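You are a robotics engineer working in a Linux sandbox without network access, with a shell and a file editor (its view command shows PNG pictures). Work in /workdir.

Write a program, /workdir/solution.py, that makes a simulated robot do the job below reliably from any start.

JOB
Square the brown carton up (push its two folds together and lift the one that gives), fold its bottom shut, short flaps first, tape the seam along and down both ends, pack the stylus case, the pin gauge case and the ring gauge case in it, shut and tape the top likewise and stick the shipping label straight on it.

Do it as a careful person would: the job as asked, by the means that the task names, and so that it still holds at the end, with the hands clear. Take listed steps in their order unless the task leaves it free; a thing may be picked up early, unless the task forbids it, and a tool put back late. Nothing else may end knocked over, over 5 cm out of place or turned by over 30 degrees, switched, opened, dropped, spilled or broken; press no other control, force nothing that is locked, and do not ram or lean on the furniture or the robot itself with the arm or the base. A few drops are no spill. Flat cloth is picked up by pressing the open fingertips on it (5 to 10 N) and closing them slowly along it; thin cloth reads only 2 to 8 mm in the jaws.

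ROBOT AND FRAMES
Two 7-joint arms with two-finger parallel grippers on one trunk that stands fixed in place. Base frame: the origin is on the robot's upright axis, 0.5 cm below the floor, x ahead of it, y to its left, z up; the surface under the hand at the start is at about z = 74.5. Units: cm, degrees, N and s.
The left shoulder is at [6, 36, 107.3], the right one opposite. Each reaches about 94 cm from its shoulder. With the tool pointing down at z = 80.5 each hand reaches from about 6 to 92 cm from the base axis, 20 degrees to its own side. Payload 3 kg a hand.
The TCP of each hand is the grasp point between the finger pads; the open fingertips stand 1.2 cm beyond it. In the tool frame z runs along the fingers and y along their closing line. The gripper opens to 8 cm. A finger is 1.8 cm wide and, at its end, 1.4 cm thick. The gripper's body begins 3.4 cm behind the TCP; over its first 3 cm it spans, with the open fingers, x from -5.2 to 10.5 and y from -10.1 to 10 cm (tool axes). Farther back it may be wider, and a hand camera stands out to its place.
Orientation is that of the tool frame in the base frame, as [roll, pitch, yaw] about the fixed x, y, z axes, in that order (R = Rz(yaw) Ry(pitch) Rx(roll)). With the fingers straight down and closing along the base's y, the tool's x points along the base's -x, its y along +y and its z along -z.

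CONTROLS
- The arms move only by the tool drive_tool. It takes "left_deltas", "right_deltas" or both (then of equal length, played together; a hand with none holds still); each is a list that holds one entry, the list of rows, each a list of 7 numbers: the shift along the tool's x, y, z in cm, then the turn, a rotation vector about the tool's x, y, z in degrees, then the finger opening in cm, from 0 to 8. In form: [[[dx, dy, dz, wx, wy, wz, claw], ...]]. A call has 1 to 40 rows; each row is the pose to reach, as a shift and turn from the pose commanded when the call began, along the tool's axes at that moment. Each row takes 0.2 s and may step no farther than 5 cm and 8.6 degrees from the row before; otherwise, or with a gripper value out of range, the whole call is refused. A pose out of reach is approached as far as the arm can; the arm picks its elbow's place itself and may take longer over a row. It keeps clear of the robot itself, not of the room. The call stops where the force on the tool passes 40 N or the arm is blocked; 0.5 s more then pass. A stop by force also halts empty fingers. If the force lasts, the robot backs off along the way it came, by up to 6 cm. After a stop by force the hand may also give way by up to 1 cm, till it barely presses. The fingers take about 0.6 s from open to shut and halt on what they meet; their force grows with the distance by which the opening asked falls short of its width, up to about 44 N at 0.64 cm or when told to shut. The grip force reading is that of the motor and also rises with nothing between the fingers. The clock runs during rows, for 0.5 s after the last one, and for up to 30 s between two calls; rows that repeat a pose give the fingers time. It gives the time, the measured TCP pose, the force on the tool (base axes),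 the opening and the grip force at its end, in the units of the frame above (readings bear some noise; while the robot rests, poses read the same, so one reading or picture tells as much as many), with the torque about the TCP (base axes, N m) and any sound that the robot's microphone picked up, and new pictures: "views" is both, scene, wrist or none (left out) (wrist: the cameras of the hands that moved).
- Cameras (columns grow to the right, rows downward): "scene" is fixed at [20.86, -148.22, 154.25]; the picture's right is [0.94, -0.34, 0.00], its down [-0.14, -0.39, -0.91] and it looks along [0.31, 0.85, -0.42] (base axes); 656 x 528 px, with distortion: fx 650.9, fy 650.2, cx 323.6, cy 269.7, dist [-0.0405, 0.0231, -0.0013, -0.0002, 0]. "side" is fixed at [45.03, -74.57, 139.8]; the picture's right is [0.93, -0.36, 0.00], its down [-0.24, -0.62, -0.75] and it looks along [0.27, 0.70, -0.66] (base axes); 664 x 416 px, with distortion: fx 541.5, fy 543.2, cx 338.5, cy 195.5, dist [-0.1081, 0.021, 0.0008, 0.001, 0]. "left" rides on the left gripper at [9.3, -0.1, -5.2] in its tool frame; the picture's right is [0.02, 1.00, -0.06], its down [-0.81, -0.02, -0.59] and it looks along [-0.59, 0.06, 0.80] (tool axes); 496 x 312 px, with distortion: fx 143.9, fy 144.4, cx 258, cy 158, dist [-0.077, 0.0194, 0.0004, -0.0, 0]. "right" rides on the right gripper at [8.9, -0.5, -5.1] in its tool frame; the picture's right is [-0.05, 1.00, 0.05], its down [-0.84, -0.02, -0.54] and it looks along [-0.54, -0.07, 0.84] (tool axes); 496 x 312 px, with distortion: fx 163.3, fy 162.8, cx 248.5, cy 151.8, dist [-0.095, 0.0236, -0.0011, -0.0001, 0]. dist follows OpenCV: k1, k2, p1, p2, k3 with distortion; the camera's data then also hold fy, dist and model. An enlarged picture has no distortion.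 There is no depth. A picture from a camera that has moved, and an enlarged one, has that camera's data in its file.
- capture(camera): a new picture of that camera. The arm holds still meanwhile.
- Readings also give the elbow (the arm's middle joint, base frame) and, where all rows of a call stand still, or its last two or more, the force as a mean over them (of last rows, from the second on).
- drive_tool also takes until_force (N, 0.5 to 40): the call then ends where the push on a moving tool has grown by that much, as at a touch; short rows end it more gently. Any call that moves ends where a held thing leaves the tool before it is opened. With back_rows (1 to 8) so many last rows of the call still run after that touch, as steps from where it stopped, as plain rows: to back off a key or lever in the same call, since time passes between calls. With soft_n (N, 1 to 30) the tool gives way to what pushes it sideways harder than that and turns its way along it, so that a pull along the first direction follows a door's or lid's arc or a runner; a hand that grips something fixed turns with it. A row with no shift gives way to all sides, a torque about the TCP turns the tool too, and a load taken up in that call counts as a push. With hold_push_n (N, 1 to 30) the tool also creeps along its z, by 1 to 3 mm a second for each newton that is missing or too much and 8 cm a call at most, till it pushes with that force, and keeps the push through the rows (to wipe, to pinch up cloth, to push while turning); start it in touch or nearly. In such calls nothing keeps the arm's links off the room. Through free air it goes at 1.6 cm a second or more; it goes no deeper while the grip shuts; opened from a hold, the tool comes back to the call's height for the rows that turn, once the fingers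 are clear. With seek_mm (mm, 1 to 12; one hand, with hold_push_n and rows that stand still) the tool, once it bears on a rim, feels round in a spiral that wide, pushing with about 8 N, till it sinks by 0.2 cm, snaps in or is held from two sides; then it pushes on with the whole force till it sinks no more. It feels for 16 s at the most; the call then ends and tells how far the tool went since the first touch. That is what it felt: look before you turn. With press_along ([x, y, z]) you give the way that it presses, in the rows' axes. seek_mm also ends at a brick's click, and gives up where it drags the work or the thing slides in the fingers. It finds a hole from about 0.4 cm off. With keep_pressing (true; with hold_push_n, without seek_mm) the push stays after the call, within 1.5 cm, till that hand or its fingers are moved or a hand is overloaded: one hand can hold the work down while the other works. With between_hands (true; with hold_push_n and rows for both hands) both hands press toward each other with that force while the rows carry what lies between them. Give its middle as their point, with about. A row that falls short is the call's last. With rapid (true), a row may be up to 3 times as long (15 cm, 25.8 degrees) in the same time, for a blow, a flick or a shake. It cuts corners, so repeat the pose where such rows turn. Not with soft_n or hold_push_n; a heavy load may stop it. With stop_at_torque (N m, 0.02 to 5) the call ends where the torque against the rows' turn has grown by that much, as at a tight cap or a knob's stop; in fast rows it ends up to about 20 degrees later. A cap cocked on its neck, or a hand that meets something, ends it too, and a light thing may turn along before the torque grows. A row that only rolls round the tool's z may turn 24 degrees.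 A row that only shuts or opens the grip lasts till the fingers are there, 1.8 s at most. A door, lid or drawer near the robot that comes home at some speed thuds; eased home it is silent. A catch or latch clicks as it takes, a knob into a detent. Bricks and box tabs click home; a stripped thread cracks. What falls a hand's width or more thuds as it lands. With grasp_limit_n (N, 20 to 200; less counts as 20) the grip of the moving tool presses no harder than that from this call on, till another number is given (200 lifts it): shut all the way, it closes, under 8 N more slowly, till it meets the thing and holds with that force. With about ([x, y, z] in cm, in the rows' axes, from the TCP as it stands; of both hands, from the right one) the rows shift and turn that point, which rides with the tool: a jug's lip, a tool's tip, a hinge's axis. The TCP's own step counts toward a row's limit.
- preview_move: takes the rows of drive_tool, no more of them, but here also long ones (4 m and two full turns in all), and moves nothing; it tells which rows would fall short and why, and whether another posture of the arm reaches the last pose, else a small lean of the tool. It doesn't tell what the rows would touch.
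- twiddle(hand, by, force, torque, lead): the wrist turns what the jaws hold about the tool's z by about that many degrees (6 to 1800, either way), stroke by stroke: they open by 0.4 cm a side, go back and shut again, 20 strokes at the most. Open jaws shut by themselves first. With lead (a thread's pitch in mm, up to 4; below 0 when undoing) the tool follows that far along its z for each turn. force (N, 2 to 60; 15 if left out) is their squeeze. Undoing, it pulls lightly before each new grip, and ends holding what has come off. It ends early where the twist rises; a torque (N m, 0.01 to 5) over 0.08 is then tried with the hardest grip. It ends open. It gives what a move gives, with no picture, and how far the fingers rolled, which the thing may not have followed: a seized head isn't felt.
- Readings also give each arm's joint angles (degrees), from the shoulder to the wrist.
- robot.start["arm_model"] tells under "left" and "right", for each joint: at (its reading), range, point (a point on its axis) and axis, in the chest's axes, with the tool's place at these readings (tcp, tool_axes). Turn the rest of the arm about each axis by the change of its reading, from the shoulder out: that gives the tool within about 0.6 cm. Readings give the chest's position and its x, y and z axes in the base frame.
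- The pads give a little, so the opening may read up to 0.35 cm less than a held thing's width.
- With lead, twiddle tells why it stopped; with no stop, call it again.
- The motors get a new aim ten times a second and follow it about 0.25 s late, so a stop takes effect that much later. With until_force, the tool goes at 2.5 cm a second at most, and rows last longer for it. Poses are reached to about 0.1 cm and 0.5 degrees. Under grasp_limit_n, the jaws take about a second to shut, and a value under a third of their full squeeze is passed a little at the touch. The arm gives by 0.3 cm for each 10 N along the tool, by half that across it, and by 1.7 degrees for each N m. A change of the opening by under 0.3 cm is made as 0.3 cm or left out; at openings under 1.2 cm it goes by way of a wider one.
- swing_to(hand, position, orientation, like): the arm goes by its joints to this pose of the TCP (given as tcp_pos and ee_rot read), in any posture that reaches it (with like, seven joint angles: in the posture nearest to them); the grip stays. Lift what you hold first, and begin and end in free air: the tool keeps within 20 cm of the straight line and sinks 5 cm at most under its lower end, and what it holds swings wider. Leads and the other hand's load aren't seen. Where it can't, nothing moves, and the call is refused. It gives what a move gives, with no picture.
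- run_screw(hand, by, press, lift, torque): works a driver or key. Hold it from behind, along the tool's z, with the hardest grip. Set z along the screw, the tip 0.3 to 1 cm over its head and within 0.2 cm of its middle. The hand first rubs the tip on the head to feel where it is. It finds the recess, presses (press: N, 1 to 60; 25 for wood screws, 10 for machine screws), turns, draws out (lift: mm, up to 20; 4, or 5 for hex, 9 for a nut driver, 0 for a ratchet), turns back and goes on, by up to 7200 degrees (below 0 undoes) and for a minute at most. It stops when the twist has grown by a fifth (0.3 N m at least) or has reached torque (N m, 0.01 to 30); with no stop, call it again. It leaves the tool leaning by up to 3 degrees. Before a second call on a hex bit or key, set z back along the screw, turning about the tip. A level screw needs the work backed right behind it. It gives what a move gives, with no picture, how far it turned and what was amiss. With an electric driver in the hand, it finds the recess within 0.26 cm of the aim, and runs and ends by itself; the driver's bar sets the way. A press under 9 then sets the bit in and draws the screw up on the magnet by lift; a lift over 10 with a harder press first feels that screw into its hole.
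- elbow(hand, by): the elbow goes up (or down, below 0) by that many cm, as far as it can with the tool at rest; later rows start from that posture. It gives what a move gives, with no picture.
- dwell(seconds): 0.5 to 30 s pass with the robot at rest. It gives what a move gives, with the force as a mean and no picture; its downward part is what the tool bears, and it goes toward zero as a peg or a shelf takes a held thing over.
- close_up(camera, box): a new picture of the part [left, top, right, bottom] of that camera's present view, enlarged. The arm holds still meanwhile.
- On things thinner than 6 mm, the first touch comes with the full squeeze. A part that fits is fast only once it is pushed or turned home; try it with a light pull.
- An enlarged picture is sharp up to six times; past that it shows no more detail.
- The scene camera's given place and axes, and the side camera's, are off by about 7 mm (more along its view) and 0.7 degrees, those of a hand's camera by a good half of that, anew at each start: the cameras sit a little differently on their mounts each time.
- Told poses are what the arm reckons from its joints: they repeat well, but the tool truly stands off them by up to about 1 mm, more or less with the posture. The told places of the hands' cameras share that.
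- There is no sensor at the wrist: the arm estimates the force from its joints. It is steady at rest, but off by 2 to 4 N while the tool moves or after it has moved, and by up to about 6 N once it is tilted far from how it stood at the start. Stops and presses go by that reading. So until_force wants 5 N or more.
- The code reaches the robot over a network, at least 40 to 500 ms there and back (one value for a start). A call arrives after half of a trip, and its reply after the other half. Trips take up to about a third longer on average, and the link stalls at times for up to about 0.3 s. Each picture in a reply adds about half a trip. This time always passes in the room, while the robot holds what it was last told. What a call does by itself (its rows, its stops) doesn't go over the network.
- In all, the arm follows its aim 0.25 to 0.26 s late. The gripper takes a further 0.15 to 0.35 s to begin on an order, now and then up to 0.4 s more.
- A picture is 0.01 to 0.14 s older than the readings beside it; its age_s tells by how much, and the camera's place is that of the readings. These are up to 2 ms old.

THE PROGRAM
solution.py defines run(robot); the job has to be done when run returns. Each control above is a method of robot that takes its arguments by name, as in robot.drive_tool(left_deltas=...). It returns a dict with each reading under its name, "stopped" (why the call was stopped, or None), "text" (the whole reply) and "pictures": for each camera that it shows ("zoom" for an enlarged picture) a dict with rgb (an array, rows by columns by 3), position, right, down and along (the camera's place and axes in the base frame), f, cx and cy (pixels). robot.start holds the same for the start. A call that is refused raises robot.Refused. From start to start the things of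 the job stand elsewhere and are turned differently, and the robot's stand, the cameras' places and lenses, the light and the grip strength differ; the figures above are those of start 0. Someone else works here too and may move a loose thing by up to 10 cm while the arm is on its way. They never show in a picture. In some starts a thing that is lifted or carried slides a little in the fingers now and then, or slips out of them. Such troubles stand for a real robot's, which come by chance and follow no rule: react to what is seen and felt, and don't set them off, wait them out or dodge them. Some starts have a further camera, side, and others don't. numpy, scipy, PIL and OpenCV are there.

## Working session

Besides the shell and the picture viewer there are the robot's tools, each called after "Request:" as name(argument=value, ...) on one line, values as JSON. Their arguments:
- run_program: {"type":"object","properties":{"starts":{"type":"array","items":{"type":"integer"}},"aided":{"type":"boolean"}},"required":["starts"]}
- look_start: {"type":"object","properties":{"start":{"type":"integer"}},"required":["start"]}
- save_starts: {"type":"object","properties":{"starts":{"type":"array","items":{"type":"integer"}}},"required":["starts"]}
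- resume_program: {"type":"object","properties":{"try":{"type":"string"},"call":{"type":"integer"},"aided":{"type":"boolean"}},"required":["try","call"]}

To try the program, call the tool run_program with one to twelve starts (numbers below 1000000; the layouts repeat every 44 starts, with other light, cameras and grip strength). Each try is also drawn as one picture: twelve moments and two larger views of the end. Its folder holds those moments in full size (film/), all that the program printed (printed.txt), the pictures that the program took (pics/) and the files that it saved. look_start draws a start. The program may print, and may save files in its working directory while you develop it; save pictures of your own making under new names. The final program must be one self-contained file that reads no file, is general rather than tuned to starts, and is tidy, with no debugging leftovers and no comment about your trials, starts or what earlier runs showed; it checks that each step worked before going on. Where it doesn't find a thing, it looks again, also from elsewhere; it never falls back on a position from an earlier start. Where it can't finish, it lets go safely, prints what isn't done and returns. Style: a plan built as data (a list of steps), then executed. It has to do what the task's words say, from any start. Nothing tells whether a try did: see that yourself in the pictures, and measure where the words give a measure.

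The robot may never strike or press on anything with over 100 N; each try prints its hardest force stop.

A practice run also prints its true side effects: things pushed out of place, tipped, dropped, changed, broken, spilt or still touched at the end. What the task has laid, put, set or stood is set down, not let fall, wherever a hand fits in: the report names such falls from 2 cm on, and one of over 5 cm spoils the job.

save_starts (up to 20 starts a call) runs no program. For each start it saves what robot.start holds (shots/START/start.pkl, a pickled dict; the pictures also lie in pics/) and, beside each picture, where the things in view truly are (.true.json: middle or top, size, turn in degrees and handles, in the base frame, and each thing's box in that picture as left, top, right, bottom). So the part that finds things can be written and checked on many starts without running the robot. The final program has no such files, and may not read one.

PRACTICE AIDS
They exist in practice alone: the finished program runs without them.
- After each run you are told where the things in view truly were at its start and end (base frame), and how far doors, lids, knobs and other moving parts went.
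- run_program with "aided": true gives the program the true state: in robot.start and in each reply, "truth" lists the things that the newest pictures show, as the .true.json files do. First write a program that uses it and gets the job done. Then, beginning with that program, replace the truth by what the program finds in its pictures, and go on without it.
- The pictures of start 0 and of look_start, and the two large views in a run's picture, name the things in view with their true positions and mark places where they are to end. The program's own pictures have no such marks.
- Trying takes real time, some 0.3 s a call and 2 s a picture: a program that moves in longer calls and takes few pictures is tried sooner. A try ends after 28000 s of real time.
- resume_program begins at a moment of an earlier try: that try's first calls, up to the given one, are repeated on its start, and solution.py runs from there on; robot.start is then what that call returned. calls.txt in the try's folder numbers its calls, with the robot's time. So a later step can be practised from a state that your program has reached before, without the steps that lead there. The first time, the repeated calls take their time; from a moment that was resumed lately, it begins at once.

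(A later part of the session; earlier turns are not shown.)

```bash
cd /workdir && cat src/30_vision.py src/25_shapes.py
```

```text
# ---------------------------------------------------------------- vision

# For each colour: how much a pixel has it, and what grows toward it at an edge.
COLOURS = {
    'card': lambda warm, green, light: (ramp(warm, .3, .5) * ramp(green, -.25, -.15), warm),
    'brown': lambda warm, green, light: (ramp(warm - 2 * green, .25, .5) * ramp(green, -.3, -.2), warm - 2.5 * green - .8 * light),
    'red': lambda warm, green, light: (ramp(green, -.1, -.22), -2.5 * green),
    'blue': lambda warm, green, light: (ramp(warm, -.2, -.4) * ramp(green, .25, .15), -1.2 * warm - .6 * light),
    'black': lambda warm, green, light: (ramp(light, -.8, -1.2) * ramp(abs(warm + .1), .6, .4), -.8 * light),
    'white': lambda warm, green, light: (ramp(light, -.9, -.5) * ramp(warm, .4, .25), .8 * light - warm),
    'bench': lambda warm, green, light: (ramp(abs(warm + .05), .25, .17) * ramp(abs(green), .1, .05) * ramp(light, -1.3, -1), None),
    'orange or shiny': lambda warm, green, light: (ramp(glow := np.maximum(warm - green, light - np.median(light)), .4, .7), glow),
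}
GAMMA = 2.2  # edges are blurred evenly only in linear light


def strongest(matches):
    return max(matches, key=lambda match: match[0])


def sample(image, pixels, outside=0.):
    flat = pixels.reshape(-1, 2).T
    values = ndimage.map_coordinates(image, flat[::-1], order=1, cval=outside)
    return values.reshape(pixels.shape[:-1])


class View:
    """A picture of a hand's camera. The eye holds that camera's colour cast and gain, and the error of its mount."""

    def __init__(self, picture, tool, opening, eye):
        self.picture, self.tool, self.eye = picture, tool, eye
        self.mount(eye['mount'])
        logs = np.log(cv2.GaussianBlur(np.float32(picture['rgb']), (0, 0), .8) + 6)
        red, green, blue = np.moveaxis(logs, 2, 0)
        self.warm, self.green, self.light = red - blue, green - (red + blue) / 2, logs.mean(2)
        self.planes = np.moveaxis(np.float32(picture['rgb']), 2, 0) ** GAMMA
        self.clear = np.ones_like(red)
        self.clear = self.without(apply(tool, part) for part in hand_parts(opening)).clear

    def mount(self, error):
        turn = self.tool[:3, :3]
        told = np.column_stack([self.picture[k] for k in ('right', 'down', 'along')])
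        self.place = self.picture['position'] + turn @ error[:3]
        self.axes = cv2.Rodrigues(turn @ np.radians(error[3:]))[0] @ told

    def without(self, bodies):
        """This view with what some convex bodies cover left out."""
        view = copy(self)
        for body in bodies:
            view.clear = view.clear * (1 - self.cover(body))
        return view

    def cover(self, body):
        """The pixels that a convex body covers."""
        corners = np.float32(np.clip(self.flat(body), -20, 20))
        hull = cv2.convexHull(corners)[:, 0]
        rim = np.concatenate(np.linspace(hull, np.roll(hull, -1, 0), 12, axis=1))
        return cv2.fillPoly(np.zeros_like(self.clear), [np.int32(self.pixels(rim).round())], 1)

    def flat(self, points):
        seen = (points - self.place) @ self.axes
        return seen[..., :2] / np.maximum(seen[..., 2:], .3)

    def pixels(self, flat):
        p = self.picture
        if p.get('dist') is not None:
            k1, k2, p1, p2 = p['dist'][:4]
            near = np.clip(flat, -3, 3)
            r2 = np.minimum((near ** 2).sum(-1, keepdims=True), 6)
            flat = flat * (1 + r2 * (k1 + r2 * k2) + 2 * (near @ [p2, p1])[..., None]) + r2 * [p2, p1]
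        return flat * [p['f'], p.get('fy', p['f'])] + [p['cx'], p['cy']]

    def read(self, image, points):
        return sample(image, self.pixels(self.flat(points)))

    def hues(self):
        (warm, green), gain = self.eye['cast'], self.eye.get('gain', 1)
        return gain * (self.warm - warm), gain * (self.green - green), self.light - np.percentile(self.light[::4, ::4], 97)

    def tint(self, name):
        return COLOURS[name](*self.hues())[0]

    def contrast(self, name):
        return COLOURS[name](*self.hues())[1]

    def balance(self, points):
        """Take the commonest pale colour at these points of the bench for grey."""
        seen = points[self.read(self.clear, points) > .9]
        hues = np.column_stack([self.read(self.warm, seen), self.read(self.green, seen)])
        cast = np.median(hues[(abs(hues) < [.55, .2]).all(1)], 0)
        for _ in range(4):
            cast = np.median(hues[(abs(hues - cast) < [.18, .07]).all(1)], 0)
        self.eye.update(cast=cast, gain=1.4)

    def saturate(self, points):
        """Strengthen the colours as far as the card at these points looks pale."""
        self.eye['gain'] = np.clip(.53 / (np.median(self.read(self.warm, points)) - self.eye['cast'][0]), 1, 1.5)


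def slope(image):
    return np.dstack([ndimage.gaussian_filter(image, .8, order=order) for order in ((0, 1), (1, 0))])


def search(shape, start, colour, views, radius, yaws, cell=.5):
    """Slide and turn a shape (x, y, yaw, ...) to where it covers its colour best. Gives (score, values)."""
    points = np.concatenate(shape(start))
    middle = np.array([start[0], start[1], points[:, 2].mean()])
    turned = [np.r_[start[:2], start[2] + yaw, start[3:]] for yaw in yaws]
    steps, scores = int(radius / cell), 0
    for view in views:
        def shadow(body):
            rays = body - view.place
            far = (middle[2] - view.place[2]) / np.minimum(rays[:, 2:], -4)
            return (view.place + rays * far - middle)[:, 1::-1] / cell
        shadows = [[shadow(body) for body in shape(values)] for values in turned]
        half = int(min(max(abs(s).max() for bodies in shadows for s in bodies), 50 / cell)) + 6
        span = np.arange(-half - steps, half + steps + 1) * cell
        ground = middle + span[:, None, None] * X + span[:, None] * Y
        pixels = view.pixels(view.flat(ground))
        edges = slope(sample(view.contrast(colour), pixels))
        edges /= np.hypot(np.linalg.norm(edges, axis=2, keepdims=True), .07)
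        seen = np.dstack([sample(view.tint(colour), pixels) - .5, edges])
        seen = np.float32(seen * ndimage.minimum_filter(sample(view.clear, pixels), 7)[..., None])
        maps = []
        for bodies in shadows:
            inside = np.zeros((2 * half + 1,) * 2, np.float32)
            for body in bodies:
                cv2.fillConvexPoly(inside, cv2.convexHull(np.int32((body + half) * 16)), 1, shift=4)
            around = cv2.dilate(inside, np.ones((7, 7))) - inside
            rim = slope(inside)
            pattern = np.dstack([inside / inside.sum() - around / around.sum(), rim / np.linalg.norm(rim, axis=2).sum()])
            maps.append(cv2.matchTemplate(seen, pattern, cv2.TM_CCORR) / 2)
        scores = scores + np.array(maps) / len(views)
    best, i, j = np.unravel_index(scores.argmax(), scores.shape)
    turned[best][:2] += (i - steps) * cell, (j - steps) * cell
    return scores.max(), turned[best]


def outline(bodies, view):
    """Points of the bodies' outline in a view, as (corner, next corner, share), and their outward normals."""
    corners = np.concatenate(bodies)
    flat = view.flat(corners)
    first = np.cumsum([0] + [len(body) for body in bodies])
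    hulls, marks = [], []
    for k, (low, high) in enumerate(zip(first, first[1:])):
        a = low + cv2.convexHull(np.float32(flat[low:high]), returnPoints=False).ravel()
        b = np.roll(a, -1)
        along = flat[b] - flat[a]
        length = np.linalg.norm(along, axis=1) + 1e-9
        hulls.append((a, b, length, along[:, ::-1] * [1, -1] / length[:, None]))
    pitch = min(np.ptp(flat, axis=0).max(), 2) / 40
    for k, (a, b, length, normal) in enumerate(hulls):
        ends = np.cumsum(length)
        at = np.arange(pitch / 2, ends[-1], pitch)
        edge = np.searchsorted(ends, at)
        marks.append((np.full(len(at), k), a[edge], b[edge], 1 - (ends[edge] - at) / length[edge], normal[edge]))
    owner, a, b, share, normal = map(np.concatenate, zip(*marks))
    share = share[:, None]
    beside = view.flat(corners[a] + share * (corners[b] - corners[a])) + normal * pitch * .7
    keep = np.ones(len(a), bool)
    for k, (starts, _, _, normals) in enumerate(hulls):
        for probe in (beside, beside - normal * pitch * .65):
            keep &= (owner == k) | ((probe @ normals.T) > (flat[starts] * normals).sum(1)).any(1)
    return a[keep], b[keep], share[keep], normal[keep]


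def trace(bodies, view, contrast, span):
    """Look for edges within span of the bodies' outline.

    Gives a function that tells how far other corners leave the outline off those edges, and the number of
    points that were in sight."""
    a, b, share, normal = outline(bodies, view)
    corners = np.concatenate(bodies)
    points = corners[a] + share * (corners[b] - corners[a])
    depth = np.maximum((points - view.place) @ view.axes[:, 2], 1)
    step = np.maximum(span / 10 / depth, .4 / view.picture['f'])[:, None]
    start = view.flat(points)
    pixels = view.pixels(start[:, None] + (step * np.arange(-15, 16))[..., None] * normal[:, None])
    drop = ndimage.gaussian_filter1d(-sample(contrast, pixels), 1.8, order=1)[:, 4:-4] * 4.5
    crest = (drop[:, 1:-1] >= drop[:, :-2]) & (drop[:, 1:-1] > drop[:, 2:])
    worth = crest * np.tanh(drop[:, 1:-1] / .4) * (1 - .4 * np.linspace(-1, 1, 21) ** 2)
    best = 1 + worth.argmax(1)
    change = sum(ndimage.gaussian_filter1d(sample(plane, pixels), 1.5, order=1) ** 2 for plane in view.planes)
    offset, reach = best - 11., np.maximum(1.5 / view.picture['f'] / step, 2)
    for _ in range(4):
        weight = change * np.exp(-((np.arange(-15, 16) - offset[:, None]) / reach) ** 2 / 2) + 1e-9
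        offset = weight @ np.arange(-15, 16) / weight.sum(1)
    sighted = sample(view.clear, pixels).min(1) > .9
    ok = sighted & (worth.max(1) > .25)
    edge = start + normal * step * offset[:, None]
    a, b, share, normal, depth, edge = (v[ok] for v in (a, b, share, normal, depth, edge))

    def misses(moved):
        return ((view.flat(moved[a] + share * (moved[b] - moved[a])) - edge) * normal).sum(1) * depth
    return misses, sighted.sum()


def fit(shape, start, slack, colour, views, spans=(1.6, 1, .6, .4)):
    """Fit a shape's outline to its colour's edges. Slack tells how far each value may be off.

    Gives (the share of the outline that meets an edge, values)."""
    start, slack = np.array(start, float), np.array(slack, float)
    values, free = start.copy(), np.flatnonzero(slack)
    contrasts = [view.contrast(colour) for view in views]
    for span in spans:
        bodies = shape(values)
        traces = [trace(bodies, view, contrast, span) for view, contrast in zip(views, contrasts)]

        def misses(at):
            corners = np.concatenate(shape(at))
            return np.concatenate([miss(corners) for miss, _ in traces])
        miss = misses(values)
        slopes = np.column_stack([(misses(values + .01 * np.eye(len(values))[k]) - miss) / .01 for k in free])
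        change = np.zeros(len(free))
        for scale in (span, span / 2, span / 4, span / 4):
            weight = 6 / (1 + ((miss + slopes @ change) / scale) ** 2) ** 2
            change = -np.linalg.solve(slopes.T * weight @ slopes + np.diag(slack[free] ** -2),
                                      slopes.T @ (weight * miss) + (values - start)[free] / slack[free] ** 2)
        values[free] += change
    return (abs(misses(values)) < .3).sum() / max(sum(count for _, count in traces), 40), values


# ---------------------------------------------------------------- shapes of the hand and the things

def hand_parts(opening):
    """Convex parts that enclose the fingers and the gripper's body, in the tool frame."""
    inner = opening / 2 - .4
    fingers = [np.r_[block((-1.3, 1.3), (s * inner, s * (inner + 2.2)), (1.7,)),
                     block((-1.6, 1.6), (s * inner, s * (inner + 3.8)), (-3.5,))] for s in (1, -1)]
    return fingers + [block((-3, 2.6), (-10.4, 10.4), (-3.2, -5))]


def hand_points(opening):
    """Points on the fingers, the gripper, its camera and the wrist, in the tool frame."""
    fingers = [block((-.9, .9), (-y, y), (z,)) for y, z in np.linspace((opening / 2 + 1.4, 1.2), (opening / 2 + 2.6, -2.7), 5)]
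    return np.concatenate([*fingers, block((-1.9, 1.9), np.linspace(-10.2, 10.2, 21), (-3.5,)),
                           block((-2.4, 2.4), (-10.2, -7, 7, 10.2), (-5, -7, -9)), block((-5.2,), (-2, 2), (-5, -9.5)),
                           block((4, 6), (0,), (-4.7,)), block((8, 10.5), (-1.2, 1.2), (-4, -6.4)),
                           drum(0, 0, 5.5, (-14, -20, -27))[::2]])


def skin(bodies):
    """Points spread through convex bodies."""
    return np.concatenate([np.linspace(body[:, None], body, 9).reshape(-1, 3) for body in bodies])


def flat_carton(values):
    """The flat carton. Its x runs from the fold that stays to the fold that gives."""
    x, y, yaw, z, length, breadth, width = values
    a, b, wall, rise = length / 2, breadth / 2, (breadth - width) / 2, .035 * width

    def slab(start, end, half, low, high, thickness=.4):
        return np.r_[block((start,), (-half, half), (low, low + thickness)), block((end,), (-half, half), (high, high + thickness))]
    parts = (slab(-a, a, wall, 0, rise, .8),
             slab(.35 - a, a - width - .35, b, 0, 0), slab(a - width + .35, a - .35, b - .45, 0, rise),
             slab(.35 - a, width - a - .35, b - .45, .4, rise + .4), slab(width - a + .35, a - .35, b, rise + .4, rise + .4))
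    return [apply(level(x, y, z, yaw), part) for part in parts]


class Size(namedtuple('Size', 'length width height')):
    """The carton's measures between its creases."""

    @property
    def flap(self):
        return self.width / 2 + .2

    @property
    def tube(self):
        return self.height + 2 * self.flap


FLOOR = .75  # the height of the carton's floor on its two layers of flaps


def open_carton(size, rim, lying=False):
    """The shape of the opened carton, its x along the seam and its upper flaps hinged at the height rim.

    Its values are x, y, yaw, z, the angle of its corners and the bends of the short and the long flaps."""
    def shape(values):
        x, y, yaw, z, corner, short, long = values
        along, across = size.length / 2 * X, size.width / 2 * heading(corner)
        walls, flaps, slab = [], [], block((-1, 1), (-1, 1), (0, 1))
        for side, (out, hinge, bend, drop) in product((1, -1), ((along, across, short, .4), (across, along, long, 0))):
            inward = -side * unit(out - unit(hinge) * (out @ unit(hinge)))
            foot = side * out - .2 * inward
            edges = [hinge - .35 * unit(hinge), .2 * (inward * cos(bend) - Z * sin(bend)),
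                     size.flap * (inward * sin(bend) + Z * cos(bend))]
            walls.append(foot + slab @ [hinge, .2 * inward, (rim if short else rim + size.flap - .2) * Z])
            flaps.append(foot + (rim - drop) * Z + slab @ edges)
        parts = [np.concatenate(walls)] + flaps * bool(short)
        frame = level(x, y, z, yaw) @ (tipped(size, corner, 90) if lying else np.eye(4))
        return [apply(frame, part) for part in parts]
    return shape


def tipped(size, corner, tilt):
    """The standing carton's frame when it is tipped about its seam and just touches the bench."""
    middle = size.tube / 2 * cos(tilt) + (size.width * sin(corner) / 2 + .4) * sin(tilt)
    return pose(middle * Z, rot(X, tilt)) @ pose(-size.tube / 2 * Z)


def upright_at(x, y, yaw, z):
    """The values of a rigid thing: its place, its scale and the number of the face that it rests on."""
    return np.array([x, y, yaw, z, 1., 0])


def rigid(*faces):
    return lambda values: [apply(frame_of(values), part * values[4]) for part in faces[int(values[5])]]


def frame_of(values):
    return level(*values[[0, 1, 3, 2]])


def box(length, width, height):
    slab = block((-.5, .5), (-.5, .5), (0, 1))
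    return rigid([slab * [length, width, height]], [slab * [length, height, width]])


# The tape gun lies on its side; its x runs from the middle of the handle to the head.
HANDLE = block((-6, 6.8), (-1.1, 1.1), (1.4, 4.4))
ROLL = drum(12.8, 2.7, 5.5, (.5, 5.3))
HUB = drum(12.8, 2.7, 3.7, (5.4,))
BUTT, ROLLER = np.array([[-4.3, 0, 2.9], [23.4, -3.6, 2.9]])
PLATE = np.array([[x, y, z] for x, y in ((5.3, -1.7), (23.2, -4.3), (23.7, -3.4), (15.8, 3.6), (5.3, 3.7)) for z in (0, .3)])
GUN_PARTS = HANDLE, ROLL, PLATE, np.r_[drum(*ROLLER[:2], 1.3, (.5, 5.3)), block((15,), (-2.5, 0), (.5, 5.3))]
UPRIGHT, OVERTURNED, ROLL_UP, ROLL_DOWN = range(4)
GUN_RESTS = [pose(height * Z, rot(Y, -pitch) @ rot(X, roll)) @ pose(-BUTT[2] * Z)
             for roll, pitch, height in ((0, 0, 2.9), (180, 0, 2.8), (90, 7, 1.8), (-90, 22, 3.2))]


def gun(*parts):
    """The gun's shape, of some of its parts for each face that it may rest on."""
    return rigid(*([apply(rest, part) for part in some] for rest, some in zip(GUN_RESTS, parts)))


def gun_grasp(along=5, depth=2.6, droop=8):
    """The right hand's pose on the gun's handle."""
    return pose([along, 0, depth], down(0) @ rot(Y, -droop))


# A thing's shape, its colour for each face that it may rest on, after how many degrees it looks the same again, and
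# the room that it takes up.
Kind = namedtuple('Kind', 'shape colours symmetry bulk')
GUN, FEEDER, PINS, STYLI, RING = 'tape gun', 'label feeder', 'pin gauge case', 'stylus case', 'ring gauge case'
CASES = {STYLI: (10.8, 3.2, 2.55), PINS: (8.4, 4.5, 2.95), RING: (5.3, 5.3, 3.15)}
KINDS = {
    GUN: Kind(gun([HANDLE, HUB], *[GUN_PARTS] * 3), ['red'] + ['orange or shiny'] * 3, 360, gun(*[GUN_PARTS] * 4)),
    FEEDER: Kind(box(11.4, 11.4, 7.4), ['black'], 90, box(13.5, 13.5, 7.6)),
    PINS: Kind(box(*CASES[PINS]), ['red'] * 2, 180, box(*CASES[PINS])),
    STYLI: Kind(box(*CASES[STYLI]), ['blue'] * 2, 180, box(*CASES[STYLI])),
    RING: Kind(box(*CASES[RING]), ['brown'] * 2, 90, box(*CASES[RING])),
}
FEEDER_TOP = 7.55
LABEL = Kind(box(11.4, 7.6, .02), ['white'], 180, None)


def symmetry_of(kind, values):
    return int(max(kind.symmetry, 180 * values[5]))


def change(name, before, after):
    """How far a thing is from lying as it did."""
    x, y, yaw, _, _, face = after - before
    return np.linalg.norm([x, y, wrap(yaw, symmetry_of(KINDS[name], after)) / 6, 4 * bool(face)])


def measures(name, values):
    """The length, width and height of a case as it lies, or those of the gun's handle."""
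    return np.ptp(KINDS[name].shape(np.r_[0, 0, 0, 0, values[4:]])[0], axis=0)
```

```bash
cd /workdir && ./mont.py 2 1.5 runs/130_start113/fit_160_carton.jpg runs/130_start113/fit_161_carton.jpg runs/130_start113/fit_163_carton.jpg runs/130_start113/fit_164_carton.jpg; cat src/70_steps.py
```

```text
# ---------------------------------------------------------------- the steps

CREASING = 5  # seconds for which a crease is held, so that it sets
WORK = block(range(30, 79), range(-40, 17), (0,))  # where both arms can work on the carton


class Packer(Worker):
    """The steps of the plan. Each starts from what it sees and raises Failed unless it has worked."""

    def measure_carton(self):
        """Find the flat carton, feel the bench's height through it and true up both cameras on it."""
        rig = self.rig
        views = self.overview(self.attempt)
        for view in views[:2]:
            view.balance(block(range(40, 85), range(-70, 20), (BENCH_TOP,)))
        self.carton = read_slots(views, find_flat_carton(views[:2]))
        middle = self.carton[[0, 1, 3]]
        self.reach(RIGHT, pose(middle + 5 * Z, down(wrap(self.carton[2], 180))), 8)
        if not rig.shift(RIGHT, -6 * Z, 1.5, until_force=7):
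            raise Failed('the carton was not felt')
        rig.shift(RIGHT, -.3 * Z)
        self.carton[3] = rig.tool(RIGHT)[2, 3] - FINGERTIP - .8 - .035 * self.carton[6]
        rig.shift(RIGHT, 4 * Z)
        close = []
        for hand, (turn, distance) in product((RIGHT, LEFT), ((-1, 27), (0, 21), (1, 39))):
            yaw = bearing(middle - SHOULDER[hand]) + 36 * turn
            self.reach(hand, within(hand, eyeing(middle + 8 * turn * heading(yaw + 90), yaw, 30, distance), 64), 8)
            close.append(rig.look(hand, middle + .8 * (np.concatenate(self.bodies()) - middle)))
        for pictures in (views + close, close):
            support, self.carton = calibrate(pictures, self.carton)
            self.carton = read_slots(close, self.carton)
        self.report('carton', support, self.carton, flat_carton, close)
        if support < .8 or np.linalg.norm(self.carton[:2] - middle[:2]) > 4:
            raise Failed('the pictures of the carton disagree')
        length, breadth, width = self.carton[4:]
        self.size = Size(length - width, width, breadth - width - .15)

    def survey_bench(self):
        """Find the tools, the cases, the leaflet and the bench's edge."""
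        views, z, things = self.overview(self.attempt), self.carton[3], {}
        views = [view.without(self.bodies()) for view in views]
        edge = find_edge(views[:2], self.carton)
        for name, kind in KINDS.items():
            score, things[name] = self.identify(name, find_anywhere(kind, views, self.carton))
            if score < .85:
                raise Failed(f'the {name} is not to be seen')
            views = [view.without((kind.shape if name == FEEDER else kind.bulk)(things[name])) for view in views]
        self.bench = Bench(z, edge, find_leaflet(views[2:], z), find_clutter(views, z), things)

    def clear_bench(self):
        """Park the cases beside the work, the easiest first, while no standing carton is in the arms' way."""
        for _ in CASES:
            costs = {name: self.grasps(name)[0][0] for name in CASES}
            cases = [name for name in CASES if costs[name] > 4 or name in self.bench.in_the_way(WORK + self.bench.z * Z)]
            if cases:
                self.set_aside(min(cases, key=costs.get), WORK + self.bench.z * Z)

    def square_up(self):
        """Push the two folds together, lift the one that gives and bend the carton past square."""
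        rig, size = self.rig, self.size
        self.watch()
        if self.state != 'flat':
            return
        self.settle(needs_to_open(size))
        frame = self.frame()
        e = frame[:3, 0]

        def both(stations, speed, **options):
            return rig.move(placed(frame, dict(zip(HANDS, map(list, zip(*stations))))), speed, **options)

        def squeezing(by, lift):
            return stop_fold(size, by + .2), lift_fold(size, 2, (.2 - by) * X + lift * Z)
        self.travel(placed(frame, {hand: moved(station, 3 * Z) for hand, station in zip(HANDS, squeezing(-1.2, 0))}))
        both([squeezing(-1.2, .05)], 5)
        lift = .1 + rig.aim[RIGHT][2, 3] - rig.tool(RIGHT)[2, 3]
        by, push = 0, 0
        while push < 5:
            by += .15
            if by > 1.3:
                raise Failed('the folds are not felt')
            both([squeezing(by, lift)], 2)
            push = (rig.force(RIGHT) - rig.force(LEFT)) @ e / 2
        both([squeezing(by + .05, 2)], 2)
        both([squeezing(by + .7, 2)], .7)
        arc = [(stop_fold(size, np.interp(corner, (12, 40, 64), (by + .9, by + .2, .1)), corner),
                lift_fold(size, corner, -np.interp(corner, (12, 30, 76), (by + .3, .3, .1)) * (X * cos(corner) + Z * sin(corner))))
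               for corner in range(12, 77, 4)]
        if both(arc[:9], 5, until_force=14):
            raise Failed('the fold does not give')
        both(arc[9:], 3)
        press = .6
        for _ in range(2):
            rig.move({RIGHT: placed(frame, lift_fold(size, 77, -press * Z))}, 2)
            press += np.clip((16 - rig.force(RIGHT)[2]) * .035, -.4, .4)
        if rig.force(RIGHT)[2] < 7:
            raise Failed('the carton has not risen')
        both([(stop_fold(size, (77 - corner) / 8, 76), lift_fold(size, corner, -press * Z)) for corner in range(78, 91, 4)], 3)
        rig.move({LEFT: placed(frame, [moved(stop_fold(size, -5, 76), 2 * Z), moved(stop_fold(size, -13), 16 * Z)])})
        corners = [*range(90, 131, 5), 131, 131, *range(130, 54, -5)]
        depths = [press - .25 * ramp(c, 110, 120) for c in corners[:11]] + [np.interp(c, (75, 95), (.1, press - .25)) for c in corners[11:]]
        bending = [placed(frame, lift_fold(size, corner, -depth * Z)) for corner, depth in zip(corners, depths)]
        rig.move({RIGHT: bending[:11]}, 7)
        rig.move({RIGHT: bending[11:]}, 7)
        rig.shift(RIGHT, 2 * e + 3 * Z)
        self.state, self.rim = 'lying', size.flap + size.height
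        self.carton = np.r_[apply(frame, (cos(57) - 1) * size.width / 2 * X)[:2], self.carton[2:4], 57, 0, 0]
        self.watch((20, 0, 0))

    def stand_up(self):
        """Stand the carton on its top flaps, by one of its bottom flaps.

        The wrist is near its limit at that flap, so each new attempt takes it from another angle."""
        rig, size, frame, corner, bend = self.rig, self.size, self.frame(), self.carton[4], (0, 15, -15)[self.attempt % 3]
        if self.state == 'standing':
            return self.watch()
        pinch = frame @ raise_tube(size, corner, 90, 0, bend)
        self.travel({RIGHT: (pinch @ pose(-4 * Z), 3.5)})
        rig.move({RIGHT: pinch}, 6)
        if not .15 < rig.grip(RIGHT, 0) < .9:
            raise Failed('the flap is not between the fingers')
        rig.move({RIGHT: [frame @ raise_tube(size, np.interp(tilt, (0, 90), (66, corner)), tilt, 3.5, bend)
                          for tilt in range(90, -1, -10)]}, 8, 25)
        rig.move({RIGHT: frame @ raise_tube(size, 66, 0, -.3)}, 1.5, until_force=5)
        rig.grip(RIGHT, 3.5)
        rig.shift(RIGHT, 5 * Z)
        self.state, self.carton[4] = 'standing', 66
        self.watch((20, 0, 0))

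    def fold_shorts(self):
        """Crease both short flaps at once, which also pulls the carton square."""
        rig, size, rim = self.rig, self.size, self.rim
        self.settle(needs_for_shorts(size, rim), (10, 0, 0))
        frame = self.frame(90)

        def both(*steps):
            return placed(frame, {hand: [push_short(size, rim, hand, *step) for step in steps] for hand in HANDS})
        self.travel({hand: way[0] for hand, way in both((0, 4.5)).items()})
        rig.move(both((0, 1.2), (0, 0)), 2.5)
        idle = rig.force(LEFT) + rig.force(RIGHT)
        rig.move(both(*((bend, 0) for bend in range(8, 117, 9))), 2.5)
        rig.wait(CREASING)
        resistance = (rig.force(LEFT) + rig.force(RIGHT) - idle)[2]
        rig.move(both(*((bend, 0) for bend in (100, 85, 70, 55))), 2.5)
        rig.move({hand: shifted(rig.aim[hand], SIDE[hand] * 4 * frame[:3, 0] + 3 * Z) for hand in HANDS}, 8)
        self.carton[4:6] = 88, 62 if rim > size.height + 1 else 55
        self.watch((5, 0, 0))
        if resistance < 6 or self.carton[4] < 82:
            raise Failed('the short flaps are not folded')

    def fold_longs(self):
        """Crease both long flaps. Each would jam on the short ones if the other hand didn't keep those down at first."""
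        rig, size, rim = self.rig, self.size, self.rim
        self.settle(needs_to_seal(size, rim), (5, 0, 0))
        frame, upright = self.frame(15), min(self.carton[6], 0)

        def riding(hand, bends, off=None):
            return placed(frame, [ride_long(size, rim, hand, bend, off) for bend in bends])
        holding = placed(frame, hold_shorts(size, rim, self.carton[5]))
        self.travel({LEFT: moved(holding[0], 2 * Z), RIGHT: riding(RIGHT, [upright], 1.5)[0]})
        rig.move({RIGHT: riding(RIGHT, [upright], -.55)}, 3)
        rig.move({LEFT: holding}, 2.5)
        for hand, leaving in ((RIGHT, moved(holding[-1], 11 * Z)), (LEFT, riding(RIGHT, [35], 2))):
            if hand == LEFT:
                self.travel({LEFT: riding(LEFT, [upright], 1.5)[0]})
            rig.move({hand: riding(hand, np.linspace(upright, np.interp(size.width, (12.5, 14), (35, 38)), 5))}, 3)
            if np.linalg.norm(rig.force(hand)) > 19:
                raise Failed('a short flap blocks the long one')
            rig.move({OTHER[hand]: leaving}, 10)
            self.travel({OTHER[hand]: self.lookout(OTHER[hand])})
            rig.move({hand: riding(hand, range(40, 91, 10))}, 3, 20)
            rig.wait(CREASING)
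            rig.move({hand: riding(hand, (80, 70, 60, 50), 0)}, 6)
        rig.move({LEFT: riding(LEFT, [35], 2)}, 10)
        self.carton[4:] = 88, 85, 33
        self.watch((3, 0, 20))
        if self.carton[6] < 18:
            raise Failed('the long flaps have not stayed down')

    def raise_gun(self):
        """Hold the tape gun upright behind the carton and see how it sits in the fingers."""
        rig = self.rig
        self.take(GUN)
        way = placed(self.frame(15), [roll_tape(gun_grasp(), *station) for station in tape_course(self.size, self.rim)['in']])
        self.travel({RIGHT: way[0]})
        rig.move({RIGHT: way[1]}, 12, 25)
        tool = rig.tool(RIGHT)

        def shape(values):
            return [apply(tool @ inverse(gun_grasp(*values)), part) for part in GUN_PARTS]
        points = np.concatenate(shape(()))
        self.travel({LEFT: (within(LEFT, eyeing(points.mean(0), self.carton[2] - 52, 60, 31), 66), 8)})
        rig.look(LEFT)
        views = [rig.look(LEFT, points).without(self.bodies())]
        support, values = strongest(fit(shape, (along, 2.6, droop), (2, .6, 8), 'black', views, (2, 1.4, 1, .6, .4))
                                    for along, droop in product((5, 3), (2, 8, 13, 18)))
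        self.report('grasp', support, values, shape, views)
        if support < .4:
            raise Failed('the tape gun is not seen in the fingers')
        self.held[RIGHT] = self.held[RIGHT]._replace(grasp=gun_grasp(*values))
        return gun_grasp(*values)

    def tape_seam(self):
        """Hold the long flaps shut and run the tape up the far end, along the seam and down the near end."""
        rig, size, rim = self.rig, self.size, self.rim
        needs = needs_to_seal(size, rim)
        if overreach(needs, self.frame(15)[None])[0] > 2.5 or (abs(needs.spots - self.carton[:3]) > [3, 3, 7]).any(1).all():
            self.return_gun()
            self.settle(needs, (0, 0, 15))
        grasp = self.raise_gun()
        frame = self.frame(15)
        seam, across, _ = frame[:3, :3].T
        course, shutting = tape_course(size, rim), placed(frame, hold_longs(size, rim, min(self.carton[6], 60)))

        def roll(part, pressed=0, speed=2.5, spin=25):
            rig.move({RIGHT: [moved(placed(frame, roll_tape(grasp, *station)), pressed) for station in course[part]]}, speed, spin)

        def roll_end(part, inward):
            """Roll over an end wall, each time harder and on another track, until the tape is heard to run."""
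            pressed = rig.press(RIGHT, inward, 5.5, .4, 'rip')
            for more in (.5 * inward, inward + .9 * across, 1.3 * inward - .9 * across):
                rig.sounds()
                roll(part, pressed + more)
                heard = rig.sounds()
                if 'rip' in heard:
                    return pressed + more, heard
            raise Failed('the tape does not stick')
        self.travel({LEFT: moved(shutting[0], 2 * Z)})
        rig.move({LEFT: shutting}, 2.5)
        if rig.force(LEFT)[2] > 23:
            raise Failed('a long flap has not gone down')
        rig.call('elbow', hand=LEFT, by=12)
        rig.press(LEFT, -Z, 5)
        roll('start', speed=8)
        roll_end('up', -seam)
        roll('onto')
        pressed = rig.press(RIGHT, -Z, 9)
        if 'snap' in rig.sounds():
            raise Failed('the tape has parted at the far end')
        rig.move({LEFT: placed(frame, [moved(hold_longs(size, rim)[-1], by) for by in ([-1, .5, .7], [-4, 16, 2])]
                               + [moved(steady(size, rim), by) for by in ([0, 8, 6], Z, 0)])}, 10)
        rig.press(LEFT, -Z, 18, .25)
        roll('along', pressed, 4)
        roll('round')
        unrolling = rig.sounds()
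        pressed, heard = roll_end('down', seam)
        roll('cut', pressed, spin=12)
        roll('out', speed=7)
        self.carton[4:] = 90, 90, 88
        rig.move({LEFT: placed(frame, moved(steady(size, rim), [0, 2, 5]))}, 6)
        if unrolling.count('rip') < 3 or 'snap' in unrolling or 'snap' not in heard + rig.sounds():
            raise Failed('the tape has not run from end to end')

    def return_gun(self):
        """Lay the tape gun where it lay."""
        if self.held or self.gun_home is not None and change(GUN, self.gun_home, self.bench.things[GUN]) > 3:
            self.set_down(self.take(GUN), self.gun_home)
        self.watch((0, 0, 15))

    def turn_over(self):
        """Take the carton between both hands and roll it onto its taped bottom."""
        rig, size = self.rig, self.size
        if self.rim < size.height + 1:
            return self.watch()
        self.settle(needs_to_turn(size))
        frame, diagonal = self.frame(15), bearing(np.add(size, .8))
        turn = 90 - diagonal - self.carton[2]

        def both(*steps):
            return placed(frame, {hand: [roll_over(size, hand, *step) for step in steps] for hand in HANDS})
        self.travel({hand: way[0] for hand, way in both((0, 0, 0, 3.5)).items()})
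        idle = rig.squeeze()
        for off in (-.3, -.45, -.6, -.75, -.9):
            rig.move(both((0, 0, 0, off)), 2)
            if rig.squeeze() - idle > 5.5:
                break
        else:
            raise Failed('the carton is not between the hands')
        rig.move(both(*((share * turn, 0, 10, off) for share in np.linspace(0, 1, 8)),
                      *((turn, roll, 10, off) for roll in range(10, 181, 10)), (turn, 180, 2, off)), 6, 25)
        rig.move(both((turn, 180, 0, off)), 2.5)
        rig.move({hand: [(rig.aim[hand], 6)] * 3 + [way[0][0]] for hand, way in both((turn, 180, 0, 3.5)).items()}, 4)
        self.rim, self.carton[2], self.carton[4:] = size.height + .2, 90 + diagonal, (90, 0, 0)
        self.watch()

    def bend_top(self, station, long, there, back):
        """Take both hands through their stations on two facing top flaps, hold them and let them go."""
        def both(steps):
            return placed(self.frame(135), {hand: [station(self.size, hand, long, *step) for step in steps] for hand in HANDS})
        self.travel({hand: way[0] for hand, way in both(there).items()})
        self.rig.move(both(there), 6)
        self.rig.wait(CREASING)
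        self.rig.move(both(back), 6)

    def spread_top(self):
        """Bend the top flaps wide open, so that a hand gets deep enough to set the cases down."""
        self.settle(needs_to_pack(self.size))
        for long in (0, 1):
            self.bend_top(spread_flap, long, [(0, 1.5), *((flare, 0) for flare in range(0, 141, 10))], [(125, 0), (110, 0), (90, .5), (70, 1)])
        self.carton[5:] = -75
        self.watch((0, 15, 15))
        if self.carton[5:].max() > -55:
            raise Failed('the top flaps have not stayed open')

    def pack(self, name):
        """Lower a case into the carton until it or the hand touches."""
        rig = self.rig
        if name not in self.bench.things:
            return self.watch((0, 10, 10))
        hand = self.take(name)
        goals = self.frame(135) @ list(berths(self.size, *self.held[hand]))
        goal = min(goals, key=lambda T: twist(hand, T) + strain(hand, shifted(T, 12 * Z)[None], 27, 55))
        self.reach(hand, shifted(goal, 9 * Z), 0)
        rig.move({hand: shifted(goal, -.4 * Z)}, 2.5, until_force=7)
        self.report('berth', rig.tool(hand)[2, 3] - goal[2, 3], (rig.tool(hand) @ inverse(self.held[hand].grasp))[2] - [0, 0, 0, self.bench.z + FLOOR], None, [])
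        if rig.tool(hand)[2, 3] > goal[2, 3] + 3.5:
            raise Failed(f'the {name} does not go in')
        rig.grip(hand, rig.opening(hand) + .9)
        del self.held[hand]
        rig.shift(hand, 7 * Z, 6)
        self.watch((0, 10, 10))

    def lies_inside(self, name):
        """Tell whether a case is seen to lie in the open carton."""
        floor = self.carton[[0, 1, 3]] + FLOOR * Z
        self.reach(RIGHT, within(RIGHT, eyeing(floor, bearing(floor - SHOULDER[RIGHT]), 6, 32), 66), 8)
        matches = find_fallen(KINDS[name], upright_at(*floor[:2], 0, floor[2]), [self.rig.look(RIGHT)], 8)
        return self.identify(name, matches, [RIGHT])[0] > .75

    def gather_top(self):
        """Bend the top flaps upright again, the long ones first, since upright short ones would block them."""
        for long in (1, 0):
            self.bend_top(gather_flap, long, [(78, 2), *((flare, 0) for flare in np.linspace(78, -17, 12))], [(5, 1.5)])
            self.carton[5 + long] = -1
        self.watch((0, 15, 15))
        if abs(self.carton[5:]).max() > 20:
            raise Failed('the top flaps do not stand upright')

    def find_label(self, values, radius):
        """See the label lie near a place."""
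        middle = values[[0, 1, 3]]
        self.reach(LEFT, within(LEFT, eyeing(middle, bearing(middle - SHOULDER[LEFT]), 34, 25), 66), 8)
        score, values = find_near(LABEL, values, [self.rig.look(LEFT)], radius)
        views = [self.rig.look(LEFT, np.concatenate(LABEL.shape(values)))]
        support, values = fit(LABEL.shape, upright_at(*values[:4]), [1, 1, 10], 'white', views, (.8, .5, .3))
        self.report('shipping label', score, values, LABEL.shape, views)
        self.report('shipping label', support, values, LABEL.shape, [])
        if score + support < .9:
            raise Failed('the label is not to be seen')
        values[2] = wrap(values[2], 180)
        return values

    def fetch_label(self):
        """Pinch the end of the label that stands out from the feeder and draw it off."""
        rig, feeder = self.rig, self.bench.things[FEEDER]
        label, carton = self.find_label(upright_at(*feeder[:3], feeder[3] + FEEDER_TOP), 12), self.carton.copy()
        self.settle(needs_to_label(self.size, frame_of(label)))
        if (self.carton != carton).any():
            label = self.find_label(label, 12)
        way = list(frame_of(label) @ peel_label((-4, 1), (-3.5, -1.3), (-.4, -1.3), (0, 0), (-.6, 1.5), (-2.5, 6), (-2.5, 11)))
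        self.reach(LEFT, way[0], 2.5)
        rig.move({LEFT: way[1:4]}, 3)
        rig.grip(LEFT, 0)
        rig.move({LEFT: way[4:]}, 3)
        views = [rig.look(LEFT)]
        self.report('left on feeder', *find_near(LABEL, label, views, 2), LABEL.shape, views)
        if find_near(LABEL, label, views, 2)[0] > .55:
            raise Failed('the label has stayed on the feeder')

    def stick_label(self):
        """Lay the label on the carton. It clings to the fingers, so the right hand holds it down while they let go."""
        rig, frame = self.rig, self.frame(0) @ label_place(self.size)
        laying = placed(frame, lay_label())
        self.reach(LEFT, *laying[0])
        rig.move({LEFT: laying}, 3)
        pinning = placed(frame, [moved(pin_label(), by) for by in ([2, -12, 3], 1.5 * Z, 0)])
        self.travel({RIGHT: pinning[0]})
        rig.move({RIGHT: pinning}, 6)
        rig.press(RIGHT, -Z, 10)
        rig.grip(LEFT, 1.5)
        rig.move({LEFT: [rig.aim[LEFT] @ pose(-Z), shifted(rig.aim[LEFT], Z - 6 * frame[:3, 0])]}, 1.5)
        rig.move({RIGHT: pinning[1::-1]}, 8)

    def smooth_label(self):
        """Press the label on from end to end, and see that it lies straight."""
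        frame = self.frame(0) @ label_place(self.size)
        dabs = [frame @ pose([along, 0, FINGERTIP + up], down(0)) for along in (4, 0, -4) for up in (1, *[-.4] * 6, 1)]
        hand = min(HANDS, key=lambda hand: stretch(hand, dabs[0]))
        self.reach(hand, dabs[0], 2.5)
        self.rig.move({hand: dabs}, 3)
        meant = upright_at(*frame[:2, 3], self.carton[2], frame[2, 3])
        if (abs(self.find_label(meant, 5) - meant)[:3] > [2.5, 2.5, 6]).any():
            raise Failed('the label does not lie straight')

    def lose(self, hand):
        """Note whereabouts the load of a hand has been left."""
        name, grasp, values = self.held.pop(hand)
        frame = self.rig.tool(hand) @ inverse(grasp)
        self.bench.things[name] = np.r_[frame[:2, 3], bearing(np.cross(frame[:3, 1], Z)), values[3:]]
        self.lost.append(name)

    def put_back(self, hand):
        """Put a load back where it lay, or else straight down."""
        rig, (name, _, values) = self.rig, self.held[hand]
        try:
            self.set_down(hand, self.gun_home if name == GUN else values)
        except (OutOfReach, Refusal):
            if hand in self.held:
                rig.shift(hand, (self.bench.z + 2 - rig.aim[hand][2, 3]) * Z, 2.5, until_force=8)
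                rig.grip(hand, 8)
                self.lose(hand)

    def recover(self):
        """After a mishap: note where a load has slipped out, back away, put down what is still held and look."""
        rig = self.rig
        rig.wait(1)
        for hand in [hand for hand in self.held if rig.opening(hand) < 1]:
            self.lose(hand)
        with suppress(Failed):
            rig.move({hand: (rig.aim[hand], 0 if hand in self.held else max(rig.claw[hand], 3)) for hand in HANDS}, grasp_limit_n=200)
        with suppress(OutOfReach):
            rig.move({hand: shifted(rig.aim[hand] @ pose(-3 * Z * (hand not in self.held)), 2 * Z) for hand in HANDS}, 5)
        for hand in list(self.held):
            self.put_back(hand)
        if self.bench:
            self.watch(10 * (self.carton[4:] != 0) * [1, 0, 1] * (self.state != 'flat'), ['standing'] * (self.state == 'lying'))
        while self.lost:
            name = self.lost.pop()
            over = self.carton[5] < -30 and np.linalg.norm(self.bench.things[name][:2] - self.carton[:2]) < self.size.length
            if not self.seek(name) and over and self.lies_inside(name):
                del self.bench.things[name]
```

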